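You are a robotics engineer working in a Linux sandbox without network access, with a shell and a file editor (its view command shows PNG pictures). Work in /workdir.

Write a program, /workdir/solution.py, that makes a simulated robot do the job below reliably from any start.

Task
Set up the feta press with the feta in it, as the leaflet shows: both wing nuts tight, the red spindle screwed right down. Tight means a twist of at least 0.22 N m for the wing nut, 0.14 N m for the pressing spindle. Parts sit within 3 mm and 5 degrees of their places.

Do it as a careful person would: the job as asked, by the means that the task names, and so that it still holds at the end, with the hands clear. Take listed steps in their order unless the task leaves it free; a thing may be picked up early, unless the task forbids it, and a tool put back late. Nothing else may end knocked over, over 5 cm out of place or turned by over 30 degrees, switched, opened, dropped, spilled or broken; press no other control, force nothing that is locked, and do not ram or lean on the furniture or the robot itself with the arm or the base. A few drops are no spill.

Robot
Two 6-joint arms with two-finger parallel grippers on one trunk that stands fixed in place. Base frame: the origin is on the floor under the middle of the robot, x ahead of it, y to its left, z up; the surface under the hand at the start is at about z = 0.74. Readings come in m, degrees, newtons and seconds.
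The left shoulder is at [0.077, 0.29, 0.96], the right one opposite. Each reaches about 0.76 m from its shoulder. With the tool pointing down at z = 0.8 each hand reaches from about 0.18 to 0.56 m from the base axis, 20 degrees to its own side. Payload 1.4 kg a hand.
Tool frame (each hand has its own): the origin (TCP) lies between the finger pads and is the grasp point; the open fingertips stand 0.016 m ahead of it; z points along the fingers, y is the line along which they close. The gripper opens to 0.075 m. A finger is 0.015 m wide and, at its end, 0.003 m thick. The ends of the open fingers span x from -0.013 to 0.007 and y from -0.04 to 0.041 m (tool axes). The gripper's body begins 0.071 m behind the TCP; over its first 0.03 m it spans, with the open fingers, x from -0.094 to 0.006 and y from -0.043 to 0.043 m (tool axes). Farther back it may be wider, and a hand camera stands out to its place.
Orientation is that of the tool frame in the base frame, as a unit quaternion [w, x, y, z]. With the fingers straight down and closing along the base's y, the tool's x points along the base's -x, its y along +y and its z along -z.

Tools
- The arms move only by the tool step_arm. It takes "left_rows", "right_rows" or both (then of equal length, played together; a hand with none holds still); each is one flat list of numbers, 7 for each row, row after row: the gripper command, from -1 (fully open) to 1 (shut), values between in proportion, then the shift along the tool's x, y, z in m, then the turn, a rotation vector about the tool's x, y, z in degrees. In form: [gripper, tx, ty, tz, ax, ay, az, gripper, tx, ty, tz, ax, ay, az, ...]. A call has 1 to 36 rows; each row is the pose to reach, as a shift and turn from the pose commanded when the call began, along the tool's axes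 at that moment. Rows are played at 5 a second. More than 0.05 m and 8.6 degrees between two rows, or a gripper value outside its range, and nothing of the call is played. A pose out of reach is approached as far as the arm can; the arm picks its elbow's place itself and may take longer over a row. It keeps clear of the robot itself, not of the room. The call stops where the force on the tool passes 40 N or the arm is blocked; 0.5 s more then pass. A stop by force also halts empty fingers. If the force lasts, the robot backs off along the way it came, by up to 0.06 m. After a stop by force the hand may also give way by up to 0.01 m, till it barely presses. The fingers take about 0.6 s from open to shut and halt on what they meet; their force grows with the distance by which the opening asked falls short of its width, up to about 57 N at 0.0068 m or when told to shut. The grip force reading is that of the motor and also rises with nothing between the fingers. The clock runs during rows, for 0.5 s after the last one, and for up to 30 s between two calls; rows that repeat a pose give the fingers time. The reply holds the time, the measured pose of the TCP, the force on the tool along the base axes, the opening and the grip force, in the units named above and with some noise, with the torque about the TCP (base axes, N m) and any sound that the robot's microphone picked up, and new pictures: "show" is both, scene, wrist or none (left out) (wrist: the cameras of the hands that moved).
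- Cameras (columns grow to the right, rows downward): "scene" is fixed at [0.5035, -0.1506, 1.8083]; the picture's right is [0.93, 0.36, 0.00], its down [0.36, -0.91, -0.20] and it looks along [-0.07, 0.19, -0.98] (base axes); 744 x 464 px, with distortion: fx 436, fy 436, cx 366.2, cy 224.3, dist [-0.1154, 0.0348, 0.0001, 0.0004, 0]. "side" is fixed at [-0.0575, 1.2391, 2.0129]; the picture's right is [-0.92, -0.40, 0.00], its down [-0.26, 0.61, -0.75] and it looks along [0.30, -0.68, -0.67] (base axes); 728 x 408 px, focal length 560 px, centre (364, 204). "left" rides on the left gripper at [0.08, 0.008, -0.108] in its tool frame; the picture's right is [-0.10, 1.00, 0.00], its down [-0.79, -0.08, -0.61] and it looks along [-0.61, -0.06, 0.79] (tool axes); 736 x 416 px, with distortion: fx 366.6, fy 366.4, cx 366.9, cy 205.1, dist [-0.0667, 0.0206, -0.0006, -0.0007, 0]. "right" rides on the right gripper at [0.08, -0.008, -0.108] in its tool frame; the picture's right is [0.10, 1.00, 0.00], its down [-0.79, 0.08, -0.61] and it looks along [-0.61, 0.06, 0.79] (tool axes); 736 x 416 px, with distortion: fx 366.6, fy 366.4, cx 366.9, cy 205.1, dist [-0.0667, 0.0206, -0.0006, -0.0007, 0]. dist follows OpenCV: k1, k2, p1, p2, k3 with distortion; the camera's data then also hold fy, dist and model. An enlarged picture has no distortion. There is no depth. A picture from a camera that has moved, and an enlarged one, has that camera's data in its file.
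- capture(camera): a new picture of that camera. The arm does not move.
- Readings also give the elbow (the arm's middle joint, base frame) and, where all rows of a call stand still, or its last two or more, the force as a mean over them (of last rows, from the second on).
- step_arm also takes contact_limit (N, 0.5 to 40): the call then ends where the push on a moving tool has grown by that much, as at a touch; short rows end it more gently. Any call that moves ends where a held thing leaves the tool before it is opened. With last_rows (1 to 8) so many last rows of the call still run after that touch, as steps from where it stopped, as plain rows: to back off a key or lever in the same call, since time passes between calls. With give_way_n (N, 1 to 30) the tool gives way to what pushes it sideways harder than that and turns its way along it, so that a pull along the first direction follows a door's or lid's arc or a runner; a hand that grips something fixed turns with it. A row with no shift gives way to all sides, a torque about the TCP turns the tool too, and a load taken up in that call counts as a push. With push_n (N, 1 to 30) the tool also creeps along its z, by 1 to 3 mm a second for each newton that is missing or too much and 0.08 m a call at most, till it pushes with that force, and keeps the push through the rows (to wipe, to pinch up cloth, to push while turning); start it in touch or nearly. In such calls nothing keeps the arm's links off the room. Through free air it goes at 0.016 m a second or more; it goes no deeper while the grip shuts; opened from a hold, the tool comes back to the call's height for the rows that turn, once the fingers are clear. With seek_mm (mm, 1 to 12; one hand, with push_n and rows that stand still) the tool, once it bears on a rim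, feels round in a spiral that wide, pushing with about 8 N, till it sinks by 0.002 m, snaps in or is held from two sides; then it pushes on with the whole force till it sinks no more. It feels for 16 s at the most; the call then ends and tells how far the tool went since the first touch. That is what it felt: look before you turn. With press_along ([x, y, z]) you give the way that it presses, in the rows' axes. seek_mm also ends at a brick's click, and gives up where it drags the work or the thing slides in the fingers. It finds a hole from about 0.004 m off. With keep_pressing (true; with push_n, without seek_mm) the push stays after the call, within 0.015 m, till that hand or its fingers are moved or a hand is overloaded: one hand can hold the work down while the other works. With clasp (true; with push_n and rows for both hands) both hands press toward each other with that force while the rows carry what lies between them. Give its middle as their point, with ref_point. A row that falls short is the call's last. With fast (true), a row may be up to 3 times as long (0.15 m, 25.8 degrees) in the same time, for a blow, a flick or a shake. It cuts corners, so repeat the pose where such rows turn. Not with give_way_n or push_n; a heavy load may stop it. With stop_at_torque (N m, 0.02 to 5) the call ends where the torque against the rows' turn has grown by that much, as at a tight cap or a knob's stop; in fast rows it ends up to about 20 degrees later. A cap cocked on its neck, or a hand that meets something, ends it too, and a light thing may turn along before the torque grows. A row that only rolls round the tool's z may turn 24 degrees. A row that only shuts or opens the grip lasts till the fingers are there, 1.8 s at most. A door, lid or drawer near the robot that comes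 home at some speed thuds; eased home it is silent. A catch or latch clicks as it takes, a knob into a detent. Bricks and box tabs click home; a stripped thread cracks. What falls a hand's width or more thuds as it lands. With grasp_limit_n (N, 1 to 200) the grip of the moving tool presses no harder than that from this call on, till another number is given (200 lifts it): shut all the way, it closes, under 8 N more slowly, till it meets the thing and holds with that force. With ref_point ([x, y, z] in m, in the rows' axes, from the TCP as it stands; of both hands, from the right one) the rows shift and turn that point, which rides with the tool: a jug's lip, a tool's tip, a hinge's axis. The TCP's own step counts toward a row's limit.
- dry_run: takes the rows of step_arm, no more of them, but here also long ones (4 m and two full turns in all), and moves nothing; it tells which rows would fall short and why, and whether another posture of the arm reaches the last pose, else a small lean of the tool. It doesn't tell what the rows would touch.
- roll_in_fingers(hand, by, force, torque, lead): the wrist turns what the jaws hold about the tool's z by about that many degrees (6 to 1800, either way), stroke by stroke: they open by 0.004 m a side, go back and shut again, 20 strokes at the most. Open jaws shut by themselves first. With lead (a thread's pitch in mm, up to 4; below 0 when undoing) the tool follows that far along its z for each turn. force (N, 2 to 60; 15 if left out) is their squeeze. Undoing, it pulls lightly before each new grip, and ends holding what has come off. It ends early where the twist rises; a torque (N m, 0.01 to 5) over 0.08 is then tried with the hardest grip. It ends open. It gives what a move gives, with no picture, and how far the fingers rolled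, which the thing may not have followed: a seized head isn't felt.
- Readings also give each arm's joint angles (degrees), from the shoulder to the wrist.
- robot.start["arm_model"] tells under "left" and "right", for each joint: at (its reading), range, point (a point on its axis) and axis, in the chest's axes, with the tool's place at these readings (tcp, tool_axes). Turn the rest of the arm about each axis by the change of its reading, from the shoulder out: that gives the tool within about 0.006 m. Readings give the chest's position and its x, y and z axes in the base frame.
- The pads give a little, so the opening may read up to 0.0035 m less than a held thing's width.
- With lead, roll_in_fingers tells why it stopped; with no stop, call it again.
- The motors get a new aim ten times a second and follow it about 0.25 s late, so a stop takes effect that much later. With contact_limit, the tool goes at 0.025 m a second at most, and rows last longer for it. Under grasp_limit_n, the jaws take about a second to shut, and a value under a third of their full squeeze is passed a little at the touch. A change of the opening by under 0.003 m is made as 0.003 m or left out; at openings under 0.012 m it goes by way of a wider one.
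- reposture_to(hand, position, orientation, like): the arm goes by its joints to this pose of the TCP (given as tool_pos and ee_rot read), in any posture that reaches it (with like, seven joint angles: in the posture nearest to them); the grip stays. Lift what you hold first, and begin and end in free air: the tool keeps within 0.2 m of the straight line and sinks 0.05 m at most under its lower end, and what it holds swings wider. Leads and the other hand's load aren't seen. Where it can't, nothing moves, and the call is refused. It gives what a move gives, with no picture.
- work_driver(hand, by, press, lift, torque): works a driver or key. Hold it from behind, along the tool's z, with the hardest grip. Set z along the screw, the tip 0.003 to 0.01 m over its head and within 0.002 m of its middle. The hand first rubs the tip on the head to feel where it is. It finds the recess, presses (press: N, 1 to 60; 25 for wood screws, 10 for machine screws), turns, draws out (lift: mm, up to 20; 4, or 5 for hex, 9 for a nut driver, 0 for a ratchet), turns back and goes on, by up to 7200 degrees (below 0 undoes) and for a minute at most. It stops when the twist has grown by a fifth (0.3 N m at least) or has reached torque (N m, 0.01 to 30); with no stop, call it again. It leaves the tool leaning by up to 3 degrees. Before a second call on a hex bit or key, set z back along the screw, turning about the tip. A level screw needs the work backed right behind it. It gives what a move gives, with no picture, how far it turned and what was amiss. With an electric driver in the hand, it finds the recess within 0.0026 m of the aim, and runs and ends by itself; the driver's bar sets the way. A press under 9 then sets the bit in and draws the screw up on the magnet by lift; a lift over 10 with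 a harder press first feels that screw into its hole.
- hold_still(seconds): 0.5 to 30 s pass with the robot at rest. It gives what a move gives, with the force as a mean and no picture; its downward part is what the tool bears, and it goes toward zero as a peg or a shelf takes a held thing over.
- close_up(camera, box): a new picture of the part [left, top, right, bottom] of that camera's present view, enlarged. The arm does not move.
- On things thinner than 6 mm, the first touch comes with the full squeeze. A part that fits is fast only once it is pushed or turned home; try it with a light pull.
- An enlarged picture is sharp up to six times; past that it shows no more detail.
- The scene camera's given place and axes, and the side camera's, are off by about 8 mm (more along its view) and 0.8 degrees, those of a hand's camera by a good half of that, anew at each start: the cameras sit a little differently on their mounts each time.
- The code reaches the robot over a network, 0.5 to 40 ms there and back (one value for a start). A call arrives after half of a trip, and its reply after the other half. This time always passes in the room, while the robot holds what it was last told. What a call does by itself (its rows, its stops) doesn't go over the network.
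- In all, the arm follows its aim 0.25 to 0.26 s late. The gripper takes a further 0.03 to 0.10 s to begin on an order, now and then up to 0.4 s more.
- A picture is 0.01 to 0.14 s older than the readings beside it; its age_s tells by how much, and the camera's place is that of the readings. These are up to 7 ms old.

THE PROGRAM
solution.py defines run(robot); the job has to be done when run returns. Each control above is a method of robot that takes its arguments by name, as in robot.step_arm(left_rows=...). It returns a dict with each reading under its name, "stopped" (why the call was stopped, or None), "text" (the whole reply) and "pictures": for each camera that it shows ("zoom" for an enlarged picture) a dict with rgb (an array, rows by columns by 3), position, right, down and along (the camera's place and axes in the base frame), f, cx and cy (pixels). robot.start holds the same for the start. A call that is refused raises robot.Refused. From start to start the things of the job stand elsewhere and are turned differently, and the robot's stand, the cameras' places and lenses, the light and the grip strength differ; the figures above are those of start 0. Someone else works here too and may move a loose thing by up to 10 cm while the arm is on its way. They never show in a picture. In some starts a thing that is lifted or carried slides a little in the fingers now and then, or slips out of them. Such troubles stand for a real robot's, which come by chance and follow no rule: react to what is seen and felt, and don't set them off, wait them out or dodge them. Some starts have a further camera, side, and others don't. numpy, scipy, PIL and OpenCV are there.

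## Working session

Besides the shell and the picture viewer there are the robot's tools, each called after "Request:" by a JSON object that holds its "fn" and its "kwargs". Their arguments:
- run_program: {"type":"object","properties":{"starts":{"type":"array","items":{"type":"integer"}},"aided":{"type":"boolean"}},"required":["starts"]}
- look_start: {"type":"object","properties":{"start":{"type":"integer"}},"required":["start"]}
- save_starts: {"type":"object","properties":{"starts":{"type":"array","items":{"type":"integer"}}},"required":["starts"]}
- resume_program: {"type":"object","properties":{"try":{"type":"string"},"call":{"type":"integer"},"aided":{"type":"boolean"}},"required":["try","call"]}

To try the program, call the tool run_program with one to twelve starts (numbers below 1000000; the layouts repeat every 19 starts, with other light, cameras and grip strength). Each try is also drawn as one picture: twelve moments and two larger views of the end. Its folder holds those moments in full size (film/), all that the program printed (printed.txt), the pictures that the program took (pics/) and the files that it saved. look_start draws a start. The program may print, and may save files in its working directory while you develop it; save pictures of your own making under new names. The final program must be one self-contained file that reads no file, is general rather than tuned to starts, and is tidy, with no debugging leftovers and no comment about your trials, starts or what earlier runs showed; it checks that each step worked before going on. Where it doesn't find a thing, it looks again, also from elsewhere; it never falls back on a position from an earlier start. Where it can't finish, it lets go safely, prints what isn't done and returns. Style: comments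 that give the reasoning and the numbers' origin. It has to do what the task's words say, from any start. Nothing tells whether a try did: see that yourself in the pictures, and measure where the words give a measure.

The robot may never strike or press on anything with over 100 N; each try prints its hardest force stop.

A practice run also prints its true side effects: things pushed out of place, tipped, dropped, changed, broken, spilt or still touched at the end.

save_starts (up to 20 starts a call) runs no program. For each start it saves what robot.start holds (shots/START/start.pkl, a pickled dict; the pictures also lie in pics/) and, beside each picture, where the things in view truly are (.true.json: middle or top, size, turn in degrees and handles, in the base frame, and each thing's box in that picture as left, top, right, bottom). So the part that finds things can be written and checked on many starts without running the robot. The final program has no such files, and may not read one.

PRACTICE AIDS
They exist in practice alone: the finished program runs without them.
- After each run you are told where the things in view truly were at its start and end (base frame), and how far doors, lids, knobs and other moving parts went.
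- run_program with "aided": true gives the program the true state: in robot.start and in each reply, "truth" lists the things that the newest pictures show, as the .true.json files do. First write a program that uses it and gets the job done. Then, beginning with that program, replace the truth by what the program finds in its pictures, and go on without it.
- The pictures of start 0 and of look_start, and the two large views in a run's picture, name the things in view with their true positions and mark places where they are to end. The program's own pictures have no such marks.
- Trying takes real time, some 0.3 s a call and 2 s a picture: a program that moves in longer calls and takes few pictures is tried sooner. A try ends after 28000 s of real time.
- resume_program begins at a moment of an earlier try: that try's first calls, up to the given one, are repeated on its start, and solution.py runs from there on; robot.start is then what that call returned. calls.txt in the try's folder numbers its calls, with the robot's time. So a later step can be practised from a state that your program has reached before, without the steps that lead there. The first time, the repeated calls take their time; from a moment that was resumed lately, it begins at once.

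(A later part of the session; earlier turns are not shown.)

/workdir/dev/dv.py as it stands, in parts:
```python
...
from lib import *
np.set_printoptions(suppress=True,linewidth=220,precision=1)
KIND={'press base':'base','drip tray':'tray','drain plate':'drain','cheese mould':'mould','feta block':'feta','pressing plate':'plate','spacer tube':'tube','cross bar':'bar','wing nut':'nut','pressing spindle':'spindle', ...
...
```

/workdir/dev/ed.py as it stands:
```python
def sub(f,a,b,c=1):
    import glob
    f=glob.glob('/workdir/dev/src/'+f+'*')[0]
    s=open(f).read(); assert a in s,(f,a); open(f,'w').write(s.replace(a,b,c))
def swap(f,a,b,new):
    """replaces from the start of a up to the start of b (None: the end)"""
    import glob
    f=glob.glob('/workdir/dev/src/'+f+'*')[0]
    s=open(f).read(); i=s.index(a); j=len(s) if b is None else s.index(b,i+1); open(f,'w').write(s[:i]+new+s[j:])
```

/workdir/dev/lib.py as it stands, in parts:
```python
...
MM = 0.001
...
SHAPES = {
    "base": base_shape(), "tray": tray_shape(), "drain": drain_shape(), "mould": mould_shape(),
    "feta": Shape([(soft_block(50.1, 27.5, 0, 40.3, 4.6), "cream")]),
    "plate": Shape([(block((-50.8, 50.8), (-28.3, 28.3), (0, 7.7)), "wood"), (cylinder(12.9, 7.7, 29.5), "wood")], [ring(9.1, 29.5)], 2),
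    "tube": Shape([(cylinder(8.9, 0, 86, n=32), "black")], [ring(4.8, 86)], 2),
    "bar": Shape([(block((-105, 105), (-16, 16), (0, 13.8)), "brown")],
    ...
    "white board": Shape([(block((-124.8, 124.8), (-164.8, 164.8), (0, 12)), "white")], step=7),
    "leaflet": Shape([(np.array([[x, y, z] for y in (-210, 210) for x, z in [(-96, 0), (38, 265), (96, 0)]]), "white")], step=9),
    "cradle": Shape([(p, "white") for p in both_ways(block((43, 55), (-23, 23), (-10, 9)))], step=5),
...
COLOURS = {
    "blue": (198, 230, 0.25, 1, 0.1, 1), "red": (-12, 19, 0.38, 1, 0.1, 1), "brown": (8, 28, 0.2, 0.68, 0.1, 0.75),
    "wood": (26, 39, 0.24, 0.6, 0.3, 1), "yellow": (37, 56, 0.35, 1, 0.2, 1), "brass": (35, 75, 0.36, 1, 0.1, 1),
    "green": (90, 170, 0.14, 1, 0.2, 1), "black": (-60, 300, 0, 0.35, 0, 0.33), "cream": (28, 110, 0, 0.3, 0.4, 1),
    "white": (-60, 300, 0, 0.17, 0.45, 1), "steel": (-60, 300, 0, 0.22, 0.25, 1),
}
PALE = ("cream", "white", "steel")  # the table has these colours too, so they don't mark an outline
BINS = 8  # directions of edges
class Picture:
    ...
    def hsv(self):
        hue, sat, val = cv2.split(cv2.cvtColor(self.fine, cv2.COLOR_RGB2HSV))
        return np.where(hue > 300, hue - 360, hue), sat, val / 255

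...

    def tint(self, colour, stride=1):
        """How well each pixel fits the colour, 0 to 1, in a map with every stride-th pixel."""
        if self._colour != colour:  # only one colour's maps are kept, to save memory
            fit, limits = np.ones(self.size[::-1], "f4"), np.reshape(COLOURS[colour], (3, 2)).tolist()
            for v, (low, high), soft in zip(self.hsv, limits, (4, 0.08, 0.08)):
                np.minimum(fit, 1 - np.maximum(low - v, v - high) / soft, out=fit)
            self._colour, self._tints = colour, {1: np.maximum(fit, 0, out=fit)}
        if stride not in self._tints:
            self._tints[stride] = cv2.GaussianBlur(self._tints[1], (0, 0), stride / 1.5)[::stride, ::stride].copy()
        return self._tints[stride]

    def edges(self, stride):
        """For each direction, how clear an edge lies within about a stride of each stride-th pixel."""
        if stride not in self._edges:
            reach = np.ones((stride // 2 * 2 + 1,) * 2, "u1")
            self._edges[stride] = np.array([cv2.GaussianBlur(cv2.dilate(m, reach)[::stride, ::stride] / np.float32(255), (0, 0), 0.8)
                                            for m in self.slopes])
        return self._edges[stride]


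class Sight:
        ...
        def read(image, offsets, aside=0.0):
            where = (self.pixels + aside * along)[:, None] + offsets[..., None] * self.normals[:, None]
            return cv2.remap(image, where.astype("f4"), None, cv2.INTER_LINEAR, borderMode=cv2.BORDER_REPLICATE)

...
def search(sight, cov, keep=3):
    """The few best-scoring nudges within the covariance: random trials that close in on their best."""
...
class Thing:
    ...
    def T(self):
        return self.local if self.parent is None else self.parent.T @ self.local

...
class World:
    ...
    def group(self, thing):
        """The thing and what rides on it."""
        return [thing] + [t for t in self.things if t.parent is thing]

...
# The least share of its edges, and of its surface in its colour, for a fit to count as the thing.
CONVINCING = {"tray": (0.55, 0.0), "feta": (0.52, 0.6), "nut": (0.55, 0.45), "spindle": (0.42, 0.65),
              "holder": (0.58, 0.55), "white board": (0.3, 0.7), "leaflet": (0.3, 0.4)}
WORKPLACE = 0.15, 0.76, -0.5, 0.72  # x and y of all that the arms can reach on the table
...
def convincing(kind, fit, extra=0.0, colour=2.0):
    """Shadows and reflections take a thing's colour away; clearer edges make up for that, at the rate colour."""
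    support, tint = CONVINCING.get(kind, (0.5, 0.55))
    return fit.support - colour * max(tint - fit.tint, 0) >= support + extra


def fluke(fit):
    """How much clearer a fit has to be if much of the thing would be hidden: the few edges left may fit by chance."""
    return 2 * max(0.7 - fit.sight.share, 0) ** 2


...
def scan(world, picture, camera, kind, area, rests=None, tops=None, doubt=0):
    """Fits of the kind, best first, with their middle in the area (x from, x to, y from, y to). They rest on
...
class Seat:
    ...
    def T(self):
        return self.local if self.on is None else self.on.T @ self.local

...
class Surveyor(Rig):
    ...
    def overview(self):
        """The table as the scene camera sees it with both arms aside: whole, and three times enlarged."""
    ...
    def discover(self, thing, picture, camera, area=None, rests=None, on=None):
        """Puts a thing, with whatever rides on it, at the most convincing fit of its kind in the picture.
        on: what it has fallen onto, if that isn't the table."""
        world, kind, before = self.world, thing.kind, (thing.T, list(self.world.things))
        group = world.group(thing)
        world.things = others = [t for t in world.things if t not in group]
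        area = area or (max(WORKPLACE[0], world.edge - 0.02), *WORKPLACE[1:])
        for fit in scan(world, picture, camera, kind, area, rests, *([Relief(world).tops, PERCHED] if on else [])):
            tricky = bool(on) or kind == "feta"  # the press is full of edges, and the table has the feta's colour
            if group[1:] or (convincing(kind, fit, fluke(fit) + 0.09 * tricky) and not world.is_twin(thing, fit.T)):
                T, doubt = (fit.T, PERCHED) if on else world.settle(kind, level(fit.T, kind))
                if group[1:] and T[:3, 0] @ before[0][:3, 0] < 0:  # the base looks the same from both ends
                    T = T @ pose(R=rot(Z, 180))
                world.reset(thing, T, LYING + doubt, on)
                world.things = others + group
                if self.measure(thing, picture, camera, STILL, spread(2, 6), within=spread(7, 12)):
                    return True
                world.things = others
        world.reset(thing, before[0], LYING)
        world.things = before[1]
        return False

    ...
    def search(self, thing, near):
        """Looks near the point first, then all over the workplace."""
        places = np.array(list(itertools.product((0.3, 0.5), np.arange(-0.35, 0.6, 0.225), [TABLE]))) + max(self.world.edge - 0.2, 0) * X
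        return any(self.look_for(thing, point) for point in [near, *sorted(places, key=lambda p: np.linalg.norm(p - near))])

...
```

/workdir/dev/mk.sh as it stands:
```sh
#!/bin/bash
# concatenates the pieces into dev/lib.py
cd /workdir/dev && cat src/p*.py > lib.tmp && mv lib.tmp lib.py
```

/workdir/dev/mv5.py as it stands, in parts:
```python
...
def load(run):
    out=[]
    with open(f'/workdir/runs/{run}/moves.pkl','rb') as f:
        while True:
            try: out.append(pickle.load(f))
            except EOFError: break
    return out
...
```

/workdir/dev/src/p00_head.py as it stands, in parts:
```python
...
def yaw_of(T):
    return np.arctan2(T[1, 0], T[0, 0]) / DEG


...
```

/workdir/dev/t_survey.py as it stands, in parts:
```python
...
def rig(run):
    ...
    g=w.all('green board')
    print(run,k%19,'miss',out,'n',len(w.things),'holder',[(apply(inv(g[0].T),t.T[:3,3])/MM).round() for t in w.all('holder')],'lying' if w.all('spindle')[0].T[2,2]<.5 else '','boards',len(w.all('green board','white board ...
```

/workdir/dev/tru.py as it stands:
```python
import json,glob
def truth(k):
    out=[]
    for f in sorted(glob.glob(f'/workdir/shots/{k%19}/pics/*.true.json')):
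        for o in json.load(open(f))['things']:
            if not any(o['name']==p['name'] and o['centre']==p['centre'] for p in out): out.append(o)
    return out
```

View /tmp/m.png

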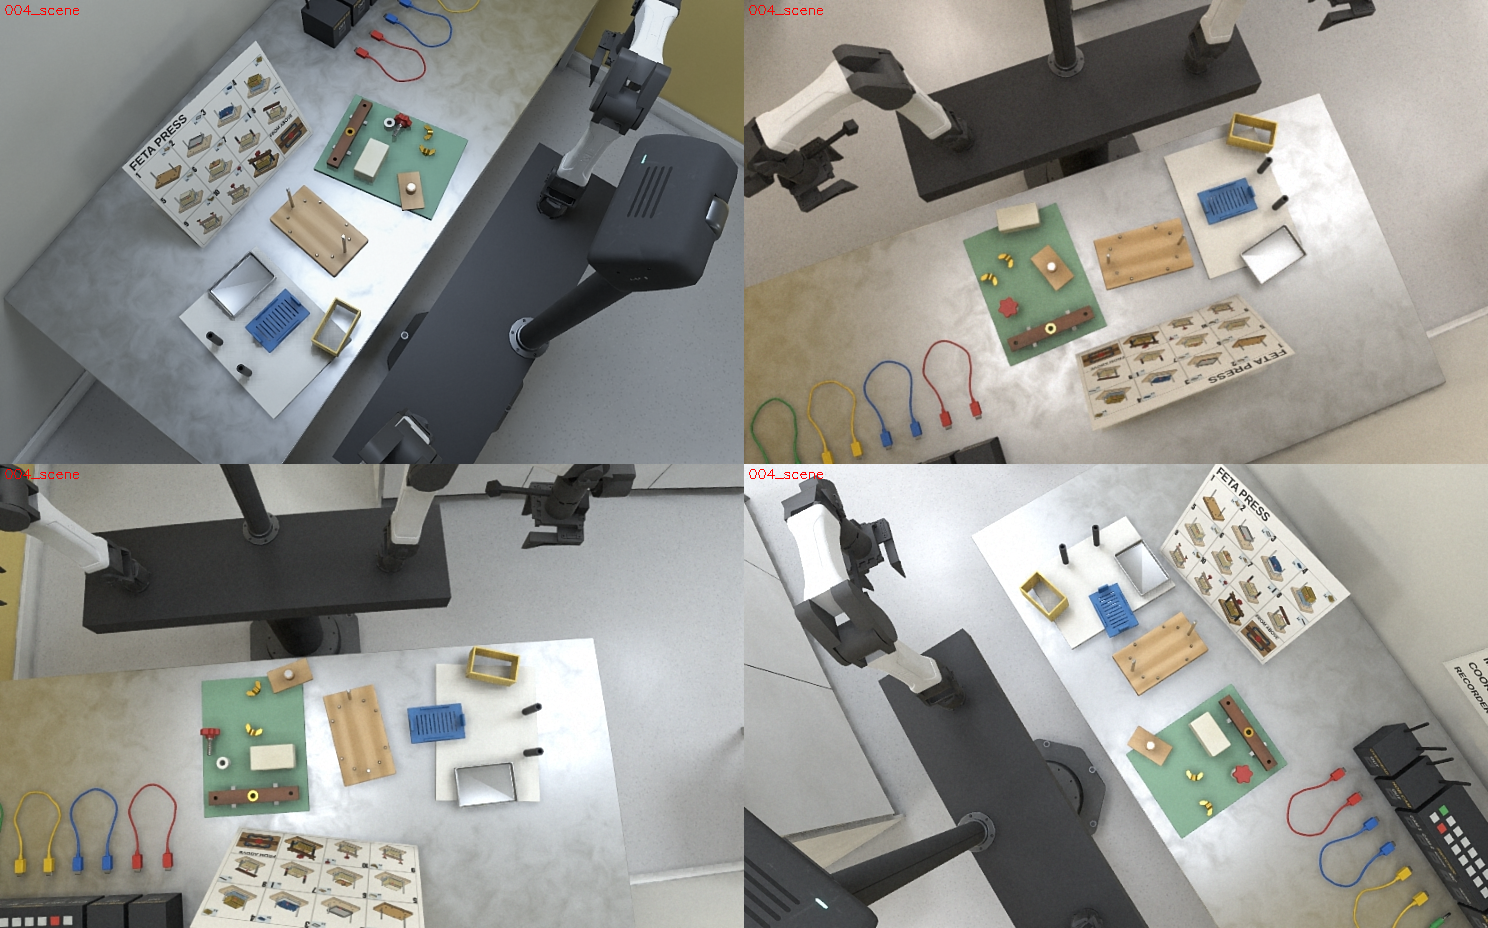

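```bash
cd /workdir; cat > /tmp/ft.py <<'EOF'
import re,glob,collections,numpy as np
D=collections.defaultdict(list)
for r in sorted(glob.glob('runs/03[78]_*')+glob.glob('runs/040_*')):
    L=open(r+'/log.txt').read()
    if 'GAVE UP' in L: continue
    phase=''
    for l in L.split('\n'):
        m=re.search(r'>> (\w+)',l)
        if m: phase=m.group(1)
        m=re.search(r'see (.+?) (left|right|scene) f(\d+) True (.*?) d \[',l)
        if m:
            f=max([tuple(map(float,x)) for x in re.findall(r'\[(\S+) (\S+) n(\d+)\]',m.group(4))],key=lambda f:f[0]+.4*f[1])
            key=m.group(1)+(' '+phase if m.group(1)=='feta' else '')
            D[key].append(f)
for k,v in sorted(D.items()):
    v=np.array(v); print('%-22s n%5d support'%(k,len(v)),np.percentile(v[:,0],[0,1,5,50]).round(2),'tint',np.percentile(v[:,1],[0,1,5,50]).round(2))
EOF
python3 /tmp/ft.py; grep -h "see feta" runs/040_start1{11,14,15,17,20,23,25,27}/log.txt | awk '$6=="f366"||$6=="f367"||1' | cut -c1-95 | awk '{print $5,$6,$7,$8,$9,$10}' | sort -k4,4 | head -30
```

```text
bar                    n 1901 support [0.48 0.64 0.71 0.8 ] tint [0.14 0.51 0.69 0.9 ]
base                   n 2132 support [0.49 0.65 0.7  0.78] tint [0.23 0.5  0.8  0.99]
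drain                  n  987 support [0.44 0.49 0.55 0.78] tint [0.03 0.47 0.64 0.94]
feta calibrate         n    4 support [0.83 0.83 0.83 0.84] tint [0.99 0.99 0.99 1.  ]
feta hover             n  107 support [0.74 0.77 0.78 0.82] tint [0.21 0.24 0.6  0.98]
feta line_up           n  176 support [0.75 0.76 0.76 0.81] tint [0.17 0.29 0.48 0.92]
feta release           n   59 support [0.72 0.74 0.78 0.84] tint [0.29 0.35 0.48 0.97]
feta search            n    1 support [0.84 0.84 0.84 0.84] tint [1. 1. 1. 1.]
feta survey            n   24 support [0.74 0.74 0.76 0.84] tint [0.71 0.74 0.87 1.  ]
feta take              n  115 support [0.73 0.74 0.77 0.84] tint [0.   0.09 0.63 1.  ]
feta take_stock        n    4 support [0.83 0.83 0.83 0.85] tint [0.22 0.24 0.33 0.98]
green board            n  266 support [0.69 0.72 0.76 0.83] tint [0.51 0.62 0.7  0.96]
holder                 n   15 support [0.75 0.75 0.77 0.84] tint [0.5  0.53 0.64 0.77]
leaflet                n   25 support [0.61 0.62 0.67 0.82] tint [0.6  0.64 0.75 0.84]
mould                  n 1958 support [0.45 0.71 0.78 0.84] tint [0.42 0.75 0.85 0.99]
nut                    n 3105 support [0.54 0.64 0.66 0.72] tint [0.42 0.49 0.55 0.75]
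plate                  n  724 support [0.45 0.5  0.56 0.76] tint [0.45 0.68 0.83 0.93]
spindle                n 1403 support [0.45 0.48 0.51 0.66] tint [0.42 0.62 0.88 0.98]
tray                   n 1229 support [0.53 0.57 0.61 0.7 ] tint [0.   0.1  0.16 0.68]
tube                   n 2122 support [0.5  0.65 0.69 0.8 ] tint [0.   0.   0.01 0.96]
white board            n   25 support [0.57 0.58 0.63 0.72] tint [0.68 0.68 0.7  0.77]
right f366 True [0.23 0.86 n74]
left f366 True [0.27 0.54 n123]
right f366 True [0.27 0.64 n101]
right f366 True [0.45 0.95 n102]
left f366 True [0.63 0.95 n111]
scene f1401 True [0.65 1.00 n122]
scene f1497 True [0.68 0.95 n123]
left f366 True [0.73 0.00 n54]
left f366 True [0.74 0.37 n92]
right f366 True [0.74 0.87 n87]
left f366 True [0.75 0.69 n127]
right f366 True [0.75 0.79 n88]
right f366 True [0.75 0.98 n65]
left f366 True [0.76 0.17 n65]
right f366 True [0.76 0.94 n96]
right f366 True [0.76 0.95 n102]
right f366 True [0.76 0.97 n102]
left f366 True [0.77 0.66 n107]
left f366 True [0.77 0.86 n102]
right f366 True [0.77 0.81 n100]
right f366 True [0.77 0.89 n79]
right f366 True [0.77 0.93 n107]
left f366 True [0.78 0.44 n72]
left f366 True [0.78 0.49 n91]
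left f366 True [0.78 0.89 n95]
right f366 True [0.78 0.84 n81]
right f366 True [0.78 0.86 n98]
right f366 True [0.78 0.89 n111]
right f366 True [0.78 0.89 n57]
right f366 True [0.78 0.91 n94]
```

```bash
cd /workdir; cat > /tmp/ft2.py <<'EOF'
import re,glob,os,cv2,numpy as np
out=[]
for r in sorted(glob.glob('runs/03[578]_*')+glob.glob('runs/040_*')):
    if r[-3:] in('124','112','t66','t70'): continue
    best=None
    for l in open(r+'/log.txt'):
        m=re.search(r'^ *(\d+).*see feta (left|right) f(\d+) True (.*?) d \[',l)
        if m:
            f=max([tuple(map(float,x)) for x in re.findall(r'\[(\S+) (\S+) n(\d+)\]',m.group(4))],key=lambda f:f[0]+.4*f[1])
            p=r+'/ov/%04d_feta.jpg'%int(m.group(1))
            if os.path.exists(p): out.append((f[1],p))
out.sort(); seen={}; ims=[]
for t,p in out:
    k=p.split('/')[1]
    if seen.get(k,0)>=2 or t>0.62: continue
    seen[k]=seen.get(k,0)+1
    im=cv2.imread(p); m=(im[...,0]>200)&(im[...,2]>200)&(im[...,1]<120); pts=np.argwhere(m)[:,::-1]
    mask=np.zeros(m.shape,'u1'); cv2.fillConvexPoly(mask,cv2.convexHull(pts.astype('i4')),1); mask=cv2.erode(mask,np.ones((15,15)))>0
    h=cv2.cvtColor(im.astype('f4'),cv2.COLOR_BGR2HSV)[mask]
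    print(p,t,'h',np.percentile(h[:,0],[25,50,75]).round(),'s',np.percentile(h[:,1],[25,50,75]).round(2),'v',np.percentile(h[:,2]/255,[25,50,75]).round(2))
    im=cv2.resize(im,None,fx=.5,fy=.5,interpolation=cv2.INTER_AREA); im=im[:208,:368]; cv2.putText(im,k[9:]+' %.2f'%t,(3,15),0,.5,(0,0,255),2); ims.append(np.pad(im,((0,208-im.shape[0]),(0,368-im.shape[1]),(0,0))))
ims=ims[:12]; ims+=[0*ims[0]]*(-len(ims)%4)
cv2.imwrite('/tmp/m.png',np.vstack([np.hstack(ims[i:i+4]) for i in range(0,len(ims),4)]))
EOF
python3 /tmp/ft2.py
```

```text
runs/040_start111/ov/0197_feta.jpg 0.09 h [39. 40. 42.] s [0.22 0.23 0.28] v [0.55 0.58 0.6 ]
runs/040_start111/ov/0186_feta.jpg 0.12 h [39. 40. 41.] s [0.19 0.21 0.22] v [0.64 0.68 0.77]
runs/037_start87/ov/0196_feta.jpg 0.29 h [38. 39. 40.] s [0.31 0.33 0.36] v [0.47 0.53 0.57]
runs/037_start87/ov/0208_feta.jpg 0.3 h [38. 39. 40.] s [0.31 0.34 0.35] v [0.41 0.47 0.53]Traceback (most recent call last):
  File "/tmp/ft2.py", line 20, in <module>
    print(p,t,'h',np.percentile(h[:,0],[25,50,75]).round(),'s',np.percentile(h[:,1],[25,50,75]).round(2),'v',np.percentile(h[:,2]/255,[25,50,75]).round(2))
                  ~~~~~~~~~~~~~^^^^^^^^^^^^^^^^^^^
    return _quantile_unchecked(
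        a, q, axis, out, overwrite_input, method, keepdims, weights)
    return _ureduce(a,
                    func=_quantile_ureduce_func,
    ...<5 lines>...
                    overwrite_input=overwrite_input,
                    method=method)
    r = func(a, **kwargs)
    result = _quantile(arr,
                       quantiles=q,
    ...<2 lines>...
                       out=out,
                       weights=wgt)
    slices_having_nans = np.isnan(arr[-1, ...])
                                  ~~~^^^^^^^^^
IndexError: index -1 is out of bounds for axis 0 with size 0
```

View /tmp/m.png

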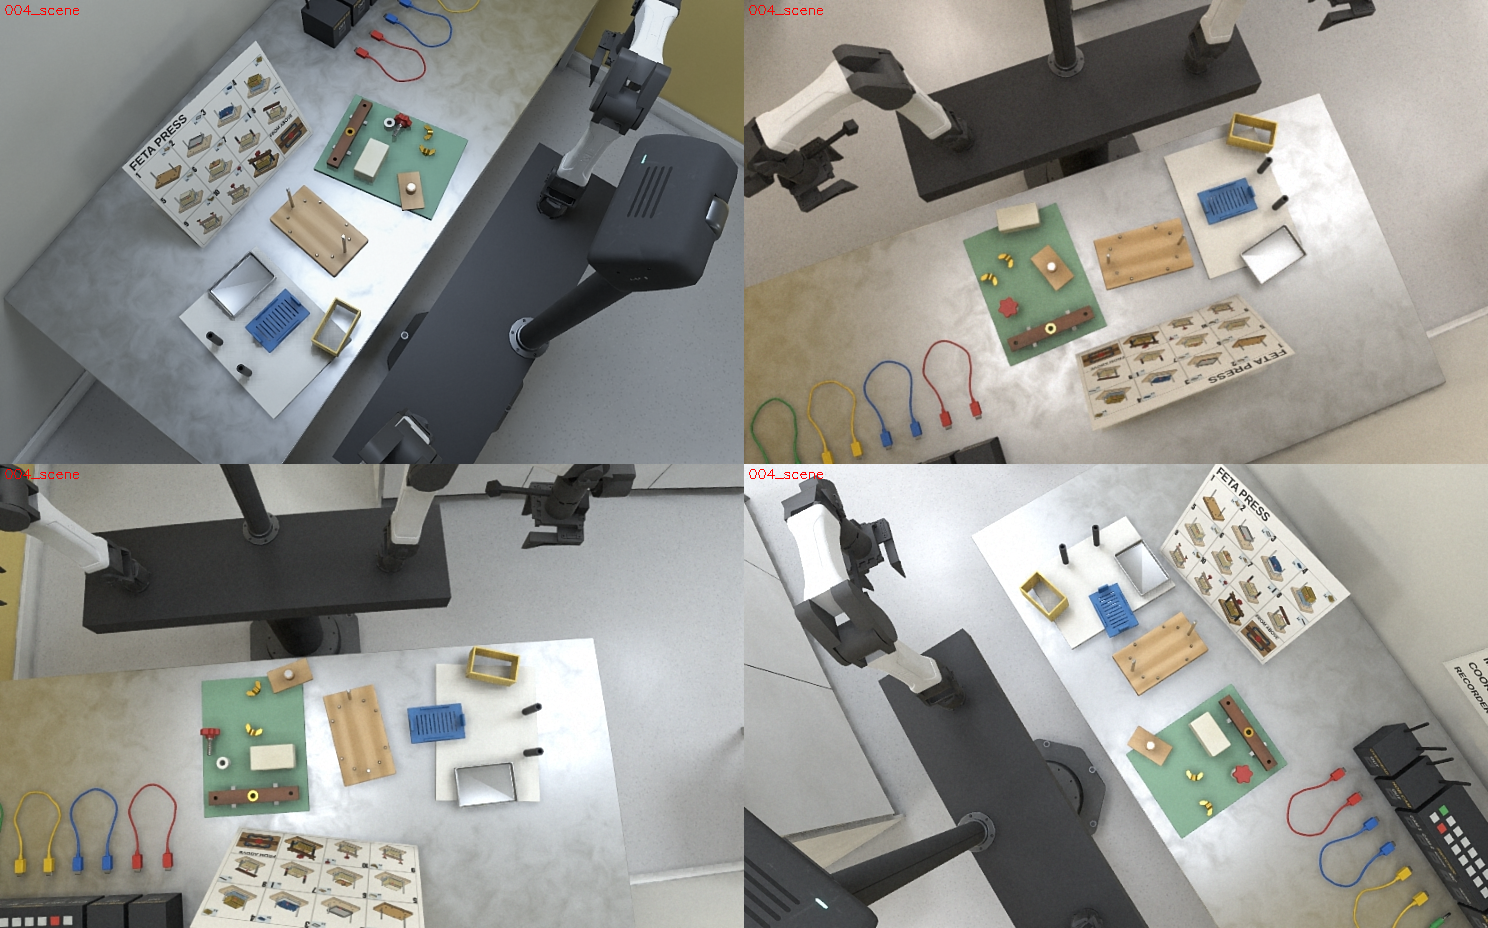

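```bash
cd /workdir/dev; export PYTHONPATH=.:$PYTHONPATH; sed -n 1,133p src/p10*.py | grep -n "colour" ; cat > /tmp/e.py <<'EOF'
from ed import *
sub('p30','"cream": (28, 110, 0, 0.3, 0.4, 1)','"cream": (22, 110, 0, 0.38, 0.3, 1)')
sub('p30','''PALE = ("cream", "white", "steel")''','''PALE = ("cream", "white", "steel", "print")''')
swap('p30','    def tint(self','    def edges(self','''    def coloured(self, colour):
        """How well each pixel fits the colour, 0 to 1. Print has none of its own, but is full of edges."""
        if colour == "print":
            return np.minimum(cv2.GaussianBlur(np.max(self.slopes, 0).astype("f4"), (0, 0), 3) / 150, 1)
        fit, limits = np.ones(self.size[::-1], "f4"), np.reshape(COLOURS[colour], (3, 2)).tolist()
        hue_margin = np.where(self.hsv[1] < 0.1, np.float32(70), np.float32(4))  # near grey, the light decides the hue
        for v, (low, high), margin in zip(self.hsv, limits, (hue_margin, 0.08, 0.08)):
            np.minimum(fit, 1 - np.maximum(low - v, v - high) / margin, out=fit)
        return np.maximum(fit, 0, out=fit)

    def tint(self, colour, stride=1):
        """The same, in a map with every stride-th pixel."""
        if self._colour != colour:  # only one colour's maps are kept, to save memory
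            self._colour, self._tints = colour, {1: self.coloured(colour)}
        if stride not in self._tints:
            self._tints[stride] = cv2.GaussianBlur(self._tints[1], (0, 0), stride / 1.5)[::stride, ::stride].copy()
        return self._tints[stride]

''')
sub('p20','(96, 0)]]), "white")], step=9)','(96, 0)]]), "print")], step=9)')
sub('p50','"feta": (0.52, 0.6)','"feta": (0.66, 0.6)')
sub('p50','''def fluke(fit):
    """How much clearer a fit has to be if much of the thing would be hidden: the few edges left may fit by chance."""
    return 2 * max(0.7 - fit.sight.share, 0) ** 2''','''def fluke(fit):
    """How much clearer a fit has to be if much of the thing would be hidden: the few edges left may fit by
    chance. Half of the feta is no more than any pale corner."""
    return 2 * max((0.9 if fit.sight.shape is SHAPES["feta"] else 0.7) - fit.sight.share, 0) ** 2''')
sub('p70','''            tricky = bool(on) or kind == "feta"  # the press is full of edges, and the table has the feta's colour
            if group[1:] or (convincing(kind, fit, fluke(fit) + 0.09 * tricky) and''','''            extra = fluke(fit) + (0.09 if on else 0)  # the press is full of edges
            if group[1:] or (convincing(kind, fit, extra) and''')
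EOF
python3 /tmp/e.py && ./mk.sh; sed -i 's/set_printoptions(suppress=True,linewidth=220,precision=1)/set_printoptions(suppress=True,linewidth=220,precision=1)/' dv.py
cat > /tmp/lf2.py <<'EOF'
from t_survey import *
for run in sys.argv[1:]:
    J,k=rig(run); whole,p=J.overview(); w,c,yaw=pickle.load(open('/tmp/fw_%s.pkl'%run,'rb')); x,y=w.base.T[:2,3]
    w.things=[w.base]
    fits=scan(w,whole,w.scene,'leaflet',(x + 0.15, x + 0.45, y - 0.3, y + 0.3))
    print(k%19,k,' '.join('(%d %d %d| %.2f %.2f s%.1f)'%(*(f.T[:2,3]-w.base.T[:2,3])/MM,yaw_of(f.T),f.support,f.tint,f.sight.share) for f in fits[:3]),flush=True)
EOF
R=$(cd ../runs; ls -d 03[578]_* 040_*)
(python3 /tmp/lf2.py $(echo $R | cut -d' ' -f1-20) > /tmp/a.txt 2>&1 &  python3 /tmp/lf2.py $(echo $R | cut -d' ' -f21-) > /tmp/b.txt 2>&1; wait); cat /tmp/a.txt /tmp/b.txt | sort -n
```

```text
38:    """pieces: (corner points in mm, colour) for each convex piece; marks: closed outlines in mm on
43:        self.colours = [c for _, c in pieces]
44:        self.colour = next(c for c in self.colours if c)
108:        self.skin_tinted = np.array([c is not None for c in self.colours])[rows[:, 6].astype(int)]
0 114 (276 1 -2| 0.72 0.95 s0.9) (275 1 -2| 0.73 0.95 s0.9) (282 6 -1| 0.67 0.95 s0.9)
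0 57 (277 1 -1| 0.80 0.98 s0.8) (277 1 -1| 0.81 0.98 s0.8) (301 -3 -8| 0.66 0.97 s0.7)
0 95 (276 1 -2| 0.80 0.95 s1.0) (275 0 -2| 0.81 0.95 s1.0) (275 1 -2| 0.83 0.95 s1.0)
1 115 (311 96 -2| 0.87 0.96 s1.0) (327 94 0| 0.76 0.96 s1.0) (327 93 0| 0.75 0.96 s1.0)
1 58 (322 95 -2| 0.82 0.92 s0.8) (322 95 -2| 0.83 0.92 s0.8) (311 90 -5| 0.73 0.93 s0.8)
1 96 (323 91 -3| 0.82 0.96 s1.0) (312 93 -2| 0.86 0.97 s1.0) (329 87 -1| 0.77 0.96 s1.0)
2 78 (327 -36 7| 0.76 0.95 s0.8) (327 -36 7| 0.77 0.96 s0.8) (342 -141 8| 0.72 0.90 s0.7)
3 117 (316 -58 1| 0.81 0.98 s1.0) (303 -57 1| 0.85 0.98 s1.0) (303 -57 1| 0.85 0.98 s1.0)
3 60 (323 -51 2| 0.75 0.92 s0.9) (313 -51 2| 0.74 0.93 s0.9) (313 -50 2| 0.76 0.93 s0.9)
3 98 (312 -57 1| 0.81 0.96 s0.9) (312 -57 1| 0.81 0.96 s0.9) (312 -58 1| 0.81 0.96 s0.9)
4 80 (286 23 2| 0.80 0.94 s0.7) (288 23 1| 0.76 0.94 s0.8) (285 36 2| 0.66 0.95 s0.7)
5 100 (298 105 2| 0.80 0.98 s1.0) (287 107 4| 0.80 0.98 s1.0) (299 104 2| 0.81 0.98 s1.0)
5 81 (290 110 5| 0.67 0.99 s1.0) (291 110 5| 0.66 0.99 s1.0) (290 111 5| 0.66 0.99 s1.0)
6 101 (294 54 8| 0.82 0.98 s1.0) (294 55 8| 0.81 0.98 s1.0) (280 49 7| 0.84 0.98 s1.0)
6 120 (290 52 7| 0.82 0.92 s0.9) (290 52 7| 0.82 0.92 s0.9) (290 52 7| 0.82 0.92 s0.9)
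6 63 (280 49 7| 0.86 0.97 s1.0) (292 50 7| 0.76 0.96 s1.0) (296 48 7| 0.73 0.96 s1.0)
7 83 (299 88 -1| 0.86 0.98 s1.0) (317 90 0| 0.79 0.98 s1.0) (317 89 0| 0.80 0.98 s1.0)
8 84 (349 -11 -2| 0.79 0.95 s0.9) (349 -12 -2| 0.79 0.95 s0.9) (349 -11 -2| 0.79 0.95 s0.9)
9 123 (298 -101 6| 0.78 0.95 s0.9) (298 -102 6| 0.78 0.95 s0.9) (303 -104 8| 0.74 0.95 s0.9)
9 66 (283 -100 7| 0.72 0.98 s1.0) (286 -100 5| 0.70 0.98 s1.0) (287 -106 5| 0.71 0.98 s1.0)
9 85 (291 -103 5| 0.83 0.94 s0.8) (280 -102 6| 0.86 0.94 s0.8) (291 -103 5| 0.83 0.94 s0.8)
10 105 (301 -18 -4| 0.79 0.97 s1.0) (301 -10 -2| 0.77 0.98 s1.0) (300 -17 -4| 0.79 0.98 s1.0)
10 124 (298 -20 -4| 0.74 0.96 s1.0) (303 -25 -3| 0.71 0.97 s1.0) (327 -38 -2| 0.70 0.95 s1.0)
10 67 (300 -18 -5| 0.82 0.97 s1.0) (286 -14 -4| 0.87 0.98 s1.0) (301 -19 -5| 0.82 0.97 s1.0)
11 125 (344 15 -2| 0.79 0.94 s1.0) (354 15 -2| 0.77 0.93 s1.0) (354 15 -2| 0.76 0.93 s1.0)
11 87 (344 19 -1| 0.81 0.96 s0.8) (356 13 -1| 0.77 0.95 s0.8) (340 16 -4| 0.74 0.97 s0.9)
12 107 (333 -82 4| 0.79 0.97 s0.6) (357 -82 -6| 0.69 0.97 s0.6) (388 -62 3| 0.68 0.98 s0.5)
13 127 (330 -110 -8| 0.74 0.97 s0.7) (369 -121 -14| 0.71 0.96 s0.6) (376 -123 -16| 0.71 0.97 s0.6)
13 70 (344 -122 -11| 0.75 0.98 s1.0) (344 -122 -12| 0.77 0.98 s1.0) (324 -109 -10| 0.76 0.99 s1.0)
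13 89 (325 -109 -10| 0.86 0.99 s1.0) (340 -114 -9| 0.74 0.99 s1.0) (334 -115 -6| 0.76 0.99 s1.0)
14 71 (319 45 -1| 0.73 0.98 s1.0) (307 43 -1| 0.78 0.99 s1.0) (319 45 -1| 0.73 0.98 s1.0)
14 90 (317 38 -1| 0.74 0.97 s0.4) (317 38 -1| 0.75 0.96 s0.4) (316 39 -1| 0.75 0.96 s0.4)
15 110 (363 73 -9| 0.66 0.95 s0.6) (345 68 0| 0.68 0.95 s0.5) (345 80 0| 0.64 0.96 s0.5)
16 111 (286 -25 0| 0.75 0.99 s1.0) (286 -26 0| 0.74 0.99 s1.0) (286 -25 0| 0.74 0.99 s1.0)
16 73 (275 -29 0| 0.87 0.98 s1.0) (289 -26 0| 0.80 0.97 s1.0) (289 -27 0| 0.80 0.98 s1.0)
16 92 (276 -25 0| 0.87 0.97 s1.0) (289 -25 0| 0.79 0.97 s1.0) (292 -26 0| 0.78 0.97 s1.0)
17 112 (258 -29 0| 0.64 0.99 s1.0) (256 -41 0| 0.65 0.97 s1.0) (258 -29 -1| 0.64 0.99 s1.0)
17 74 (277 -27 0| 0.72 0.98 s1.0) (277 -27 0| 0.72 0.98 s1.0) (277 -30 2| 0.68 0.98 s1.0)
17 93 (277 -21 1| 0.82 0.98 s1.0) (276 -21 1| 0.82 0.98 s1.0) (277 -20 1| 0.81 0.98 s1.0)
18 94 (282 30 0| 0.72 0.91 s0.9) (270 34 0| 0.70 0.91 s0.9) (277 32 2| 0.71 0.91 s0.9)
```

```bash
cd /workdir/dev; export PYTHONPATH=.:$PYTHONPATH; python3 - <<'EOF'
from ed import *
sub('p50','"leaflet": (0.3, 0.4)','"leaflet": (0.5, 0.7)')
EOF
./mk.sh; sed -i "s/print(run,k%19,'miss'/print(run[9:],k%19,len(w.all('leaflet')),'miss'/" t_survey.py
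R=$(cd ../runs; ls -d 03[578]_* 040_*)
(python3 t_survey.py $(echo $R | cut -d' ' -f1-20) > /tmp/a.txt 2>&1 &  python3 t_survey.py $(echo $R | cut -d' ' -f21-) > /tmp/b.txt 2>&1; wait); cat /tmp/a.txt /tmp/b.txt | sed 's/holder.*boards/b/'
```

```text
57 0 1 miss [] n 19 b 2 20s
58 1 1 miss [] n 19 b 2 23s
60 3 1 miss [] n 19 b 2 31s
63 6 1 miss [] n 19 b 2 23s
66 9 1 miss [] n 19 b 2 20s
67 10 1 miss [] n 19 b 2 23s
70 13 1 miss [] n 19 b 2 24s
71 14 1 miss [] n 19 b 2 17s
73 16 1 miss [] n 19 b 2 23s
74 17 1 miss [] n 19 b 2 22s
78 2 1 miss [] n 19 b 2 20s
80 4 1 miss [] n 18 b 2 27s
81 5 1 miss [] n 19 b 2 19s
83 7 1 miss [] n 19 b 2 22s
84 8 1 miss [] n 19 b 2 23s
85 9 1 miss [] n 19 b 2 22s
87 11 1 miss [] n 19 b 2 19s
89 13 1 miss [] n 19 b 2 21s
90 14 1 miss [] n 19 b 2 20s
92 16 1 miss [] n 19 b 2 23s
100 5 1 miss ['mould 999'] n 18 b 2 27s
101 6 1 miss [] n 19 b 2 27s
105 10 1 miss ['tube 9'] n 19 b 2 24s
107 12 1 miss [] n 19 b 2 20s
110 15 1 miss [] n 19 b 2 24s
93 17 1 miss [] n 19 b 2 18s
94 18 1 miss [] n 19 b 2 23s
95 0 1 miss [] n 19 b 2 18s
96 1 1 miss [] n 19 b 2 18s
98 3 1 miss [] n 19 b 2 22s
111 16 1 miss [] n 19 b 2 22s
112 17 1 miss [] n 19 b 2 21s
114 0 1 miss [] n 18 b 2 20s
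115 1 1 miss [] n 19 b 2 20s
117 3 1 miss [] n 19 b 2 21s
120 6 1 miss [] n 19 b 2 21s
123 9 1 miss [] n 19 b 2 21s
124 10 1 miss ['bar 9'] n 18 b 2 17s
125 11 1 miss [] n 19 b 2 22s
127 13 1 miss [] n 19 b 2 20s
```

```bash
cd /workdir; dev/lg 040_start125 338 372 175 | grep -v "steer miss\|route rows" | head -70
```

```text
 338 472.8 step r 21 p [363.7 116.5 921.7] q [54 54 38 69 -6 25] w31.5 g51 F [-1.75, -2.13, -1.32] M [0.0, 0.0, -0.02] 
 339 472.8 see tube right f366 True [0.83 0.93 n93] [0.83 0.94 n93] d [1.2 -1.3 -0.3 0.1 0. -0.3]
 339 472.8 see mould right f366 True [0.86 1.00 n85] d [1. 0.2 -0.2 0. -0. 0.1]
 339 472.8 see bar right f366 True [0.85 0.87 n246] [0.85 0.87 n246] d [0.3 0.1 -0.2 -0.2 -0.2 -0.]
 339 472.8 aim [-0.3 64. 51.2 3.2 -2.5 0.6] stray 64.8 infingers [-0.8 -0.1 1.1 0.8 -0.1 -0.1]
 340 475.0 step r 5 p [363.9 51.6 917.5] q [49 42 60 64 -6 22] w31.5 g51 F [1.27, 1.2, -0.61] M [-0.01, -0.03, -0.02] 
 341 475.0 see base right f366 True [0.78 0.93 n132] [0.77 0.93 n133] d [-1.7 2.1 1. 0.3 0.1 0.8]
 341 475.0 see bar right f366 True [0.85 0.87 n246] [0.85 0.87 n246] d [0.2 0.1 -0.1 -0.1 -0.1 -0.]
 341 475.0 aim [1.3 -3.8 45. -0.9 -0.2 -1.6] stray 7.1 infingers [-0.9 -0.1 1.3 0.9 -0.1 -0.1]
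 341 475.0 >> insert right 
 341 475.0 >> line_up right 
 342 476.4 step r 2 p [363. 54.5 902.1] q [50 42 63 60 -5 21] w31.5 g51 F [-0.6, -1.2, -1.3] M [-0.04, 0.0, -0.01] 
 343 476.4 see base right f366 True [0.80 1.00 n131] [0.80 1.00 n130] d [0.3 -0.5 0.1 0. 0.1 0.1]
 343 476.4 see mould right f366 True [0.85 1.00 n63] d [-0.3 0.3 -0.2 -0.1 -0.2 -0.1]
 343 476.4 see bar right f366 True [0.85 0.86 n246] [0.85 0.86 n246] d [0.1 0. -0. -0.1 -0. 0.]
 343 476.4 aim [-0.1 -0.1 30.7 -0.2 0. -0.] stray 0.2 infingers [-1. -0.1 1.4 1. -0.1 -0.1]
 344 478.9 step r 2 {'contact_limit': 4} p [363.7 55.1 878.5] q [50 43 68 55 -5 21] w31.5 g51 F [0.2, -0.9, -1.1] M [0.01, 0.02, -0.02] STOP stopped in row 2 (right hand): tou
 345 479.9 step r 2 {'contact_limit': 8} p [363.6 54.8 872.1] q [50 43 68 54 -5 21] w31.5 g51 F [0.3, 0.0, -0.6] M [-0.06, 0.03, 0.01] 
 345 479.9 >> release right 
 346 481.2 step r 1 p [364.1 55. 871.8] q [50 44 68 54 -5 21] w38.5 g0 F [-0.73, -1.17, -0.21] M [-0.02, 0.03, 0.03] 
 347 482.1 step r 2 p [355.5 51.5 907.4] q [50 40 66 60 -5 21] w38.5 g0 F [0.6, 1.0, -0.6] M [0.01, -0.02, -0.01] 
 348 482.1 see mould right f366 True [0.85 1.00 n139] [0.85 1.00 n139] d [0.2 -0. 0.1 0. 0. -0.1]
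 348 482.1 see base right f366 True [0.75 1.00 n177] d [-0.3 -0.4 0.1 -0. -0.1 0.]
 348 482.1 see bar right f366 True [0.82 0.87 n254] [0.82 0.87 n254] d [0.5 0. -0.2 -0.1 0.2 -0.3]
 348 482.1 EST bar[0.3, -0.2, 110.9, -0.3] dra[-1.2, 0.3, 27.8, -0.2] mou[0.6, 0.8, 34.7, -0.4] pla[0.6, 0.9, 75.0, -0.4] tub[87.6, -0.4, 24.8, 30.0] tub[-88.0, -0.0, 25.0, 90
 348 482.1 TRU tra[0.0, 0.0, 33.0]+0 dra[0.0, 0.0, 42.0]+0 mou[0.0, 0.0, 61.0]+0 fet[-1.4, -0.4, 54.0]-1 pla[-0.4, 1.4, 89.0]-1 bar[-1.4, -0.4, 117.0]+0 tub[87.2, -1.5, 67.0]-
 348 482.1 CHECKPOINT nut1 after call 348
 348 482.1 >> start_thread nut 
 348 482.1 leg nut right grasp [0. 12. 16.5] z [0.0, -1.0, -0.0] y [1.0, 0.0, 0.0] via [339.8 -227.4 760.7] cpu 12.3
 348 482.1 >> take right nut 
 349 499.5 step r 19 p [377.1 -325.7 847.5] q [-10 28 102 53 4 29] w38.5 g0 F [0.2, 0.4, 0.7] M [-0.02, 0.05, -0.02] 
 350 499.5 see green board right f366 True [0.80 0.98 n80] d [-0.4 -0.8 -1.2 -0.2 0.3 0.1]
 350 499.5 see nut right f366 True [0.67 0.97 n167] [0.77 1.00 n185] d [3.5 2. -1.4 -15.3 5.6 2.]
 351 499.5 see nut right f1432 True [0.74 0.99 n183] d [-0.4 0.1 1.4 -1.6 1.5 -0.3]
 351 499.5 !! take the nut lies otherwise than planned
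 351 499.5 !! start_thread the nut lies otherwise than planned
 351 499.5 TROUBLE the nut lies otherwise than planned
 351 499.5 >> recover 
 351 499.5 >> start_thread nut 
 351 499.5 leg nut right grasp [-3.7 11.4 16.5] z [0.31, -0.95, -0.0] y [0.95, 0.31, 0.0] via [541.9 -244.2 760.4] cpu 11.2
 351 499.5 >> take right nut 
 352 512.7 step r 4 p [377. -317.4 844.1] q [-8 25 107 48 2 31] w38.5 g0 F [0.64, -0.12, -0.42] M [-0.03, 0.0, 0.02] 
 353 512.7 see nut right f366 True [0.74 1.00 n175] [0.75 1.00 n184] d [1. -1.1 0.2 -0.7 -0. -0.]
 354 512.7 see nut right f1431 True [0.76 0.98 n175] d [-0.2 0. 0.6 -0.3 0.4 -0.1]
 355 514.1 step r 1 {'grasp_limit_n': 200} p [377. -317.3 844.7] q [-8 24 108 47 2 31] w47.5 g0 F [0.78, -0.12, -0.48] M [-0.02, 0.05, 0.0] 
 356 515.3 step r 3 p [378.3 -318.6 797.7] q [-7 31 110 39 1 31] w47.5 g0 F [-1.1, 0.8, 0.2] M [0.02, 0.03, -0.01] 
 357 515.3 see nut right f366 True [0.77 0.99 n171] [0.77 0.99 n170] d [-0.2 -0.5 -0.3 -0.4 0.4 0.2]
 358 515.3 see nut right f1346 True [0.74 0.98 n171] d [-0.3 0.1 0.5 -0.2 0.2 -0.2]
 359 516.6 step r 2 p [379.8 -317.7 793.2] q [-7 31 110 38 0 31] w47.5 g0 F [-1.0, 0.3, 1.0] M [0.03, 0.02, 0.01] 
 360 518.2 step r 2 {'contact_limit': 5} p [380.8 -318.2 771.8] q [-7 34 111 34 0 31] w47.5 g0 F [-0.5, -0.7, 0.9] M [0.04, 0.0, -0.02] 
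 361 519.2 step r 2 p [380. -317.9 772.1] q [-7 34 111 34 0 31] w47.5 g0 F [-1.1, 0.9, -0.7] M [0.01, 0.02, 0.03] 
 362 520.2 step r 2 {'contact_limit': 3} p [379.2 -318. 770.2] q [-7 35 111 34 0 31] w47.5 g0 F [-0.1, -0.7, 2.2] M [-0.07, 0.03, -0.02] STOP stopped in row 2 (right hand): to
 363 521.2 step r 2 {'contact_limit': 3} p [379.2 -317.9 770.2] q [-7 35 111 35 0 31] w47.5 g0 F [2.2, -0.4, 4.4] M [-0.1, 0.04, 0.01] STOP stopped in row 2 (right hand): touc
 364 522.5 step r 1 {'grasp_limit_n': 7} p [380. -318.4 770.8] q [-7 35 111 35 0 31] w40.3 g10 F [-0.46, 0.07, 0.5] M [-0.04, -0.01, -0.04] 
 365 523.5 step r 2 p [379.9 -318. 795.2] q [-7 32 109 40 0 31] w40.3 g10 F [-0.5, 0.0, -1.0] M [-0.03, -0.07, -0.03] 
 366 523.5 see nut right f366 True [0.77 0.99 n166] [0.78 0.99 n157] d [1. -0.5 0.6 -0.1 -0. -0.9]
 367 523.5 see nut right f1237 True [0.71 0.98 n166] d [-0.2 0.1 0.3 0.1 -0. 0.]
 367 523.5 taken [-0.1 0.2 -2.5 -0.1 -0.2 0.8]
 367 523.5 leg nut right grasp [-2.9 9. 16.4] z [0.31, -0.95, -0.0] y [0.95, 0.31, -0.01] via [541.9 -244.2 760.4] cpu 13.8
 367 523.5 >> hover right 
 368 540.9 step r 13 p [538.3 -262.8 797.9] q [0 41 95 26 0 87] w40.0 g8 F [-1.24, -0.34, 0.16] M [0.0, 0.01, -0.03] 
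 369 540.9 see nut right f366 True [0.80 0.98 n165] [0.80 0.99 n154] d [0.1 -0. -0.2 -0.1 0.3 0.3]
 370 540.9 see nut right f1237 True [0.78 0.99 n154] d [-0.1 0.1 0.1 -0.1 0.4 0.1]
 370 540.9 aim [-1.3 -2.1 28.3 -0.4 0.6 0.5] stray 2.6 infingers [-0.1 0.2 -2.4 0.6 -0.3 0.4]
 370 540.9 >> set_down right 
 371 542.3 step r 2 p [538.4 -260.7 781.3] q [0 43 96 22 0 88] w40.0 g8 F [0.8, 0.6, 0.8] M [0.0, 0.01, -0.03] 
 372 543.2 step r 2 {'contact_limit': 3} p [538.9 -260.6 776.8] q [0 44 96 22 0 88] w40.0 g8 F [-1.8, -0.1, 0.5] M [0.01, 0.02, 0.0] 
 372 543.2 >> release right 
```

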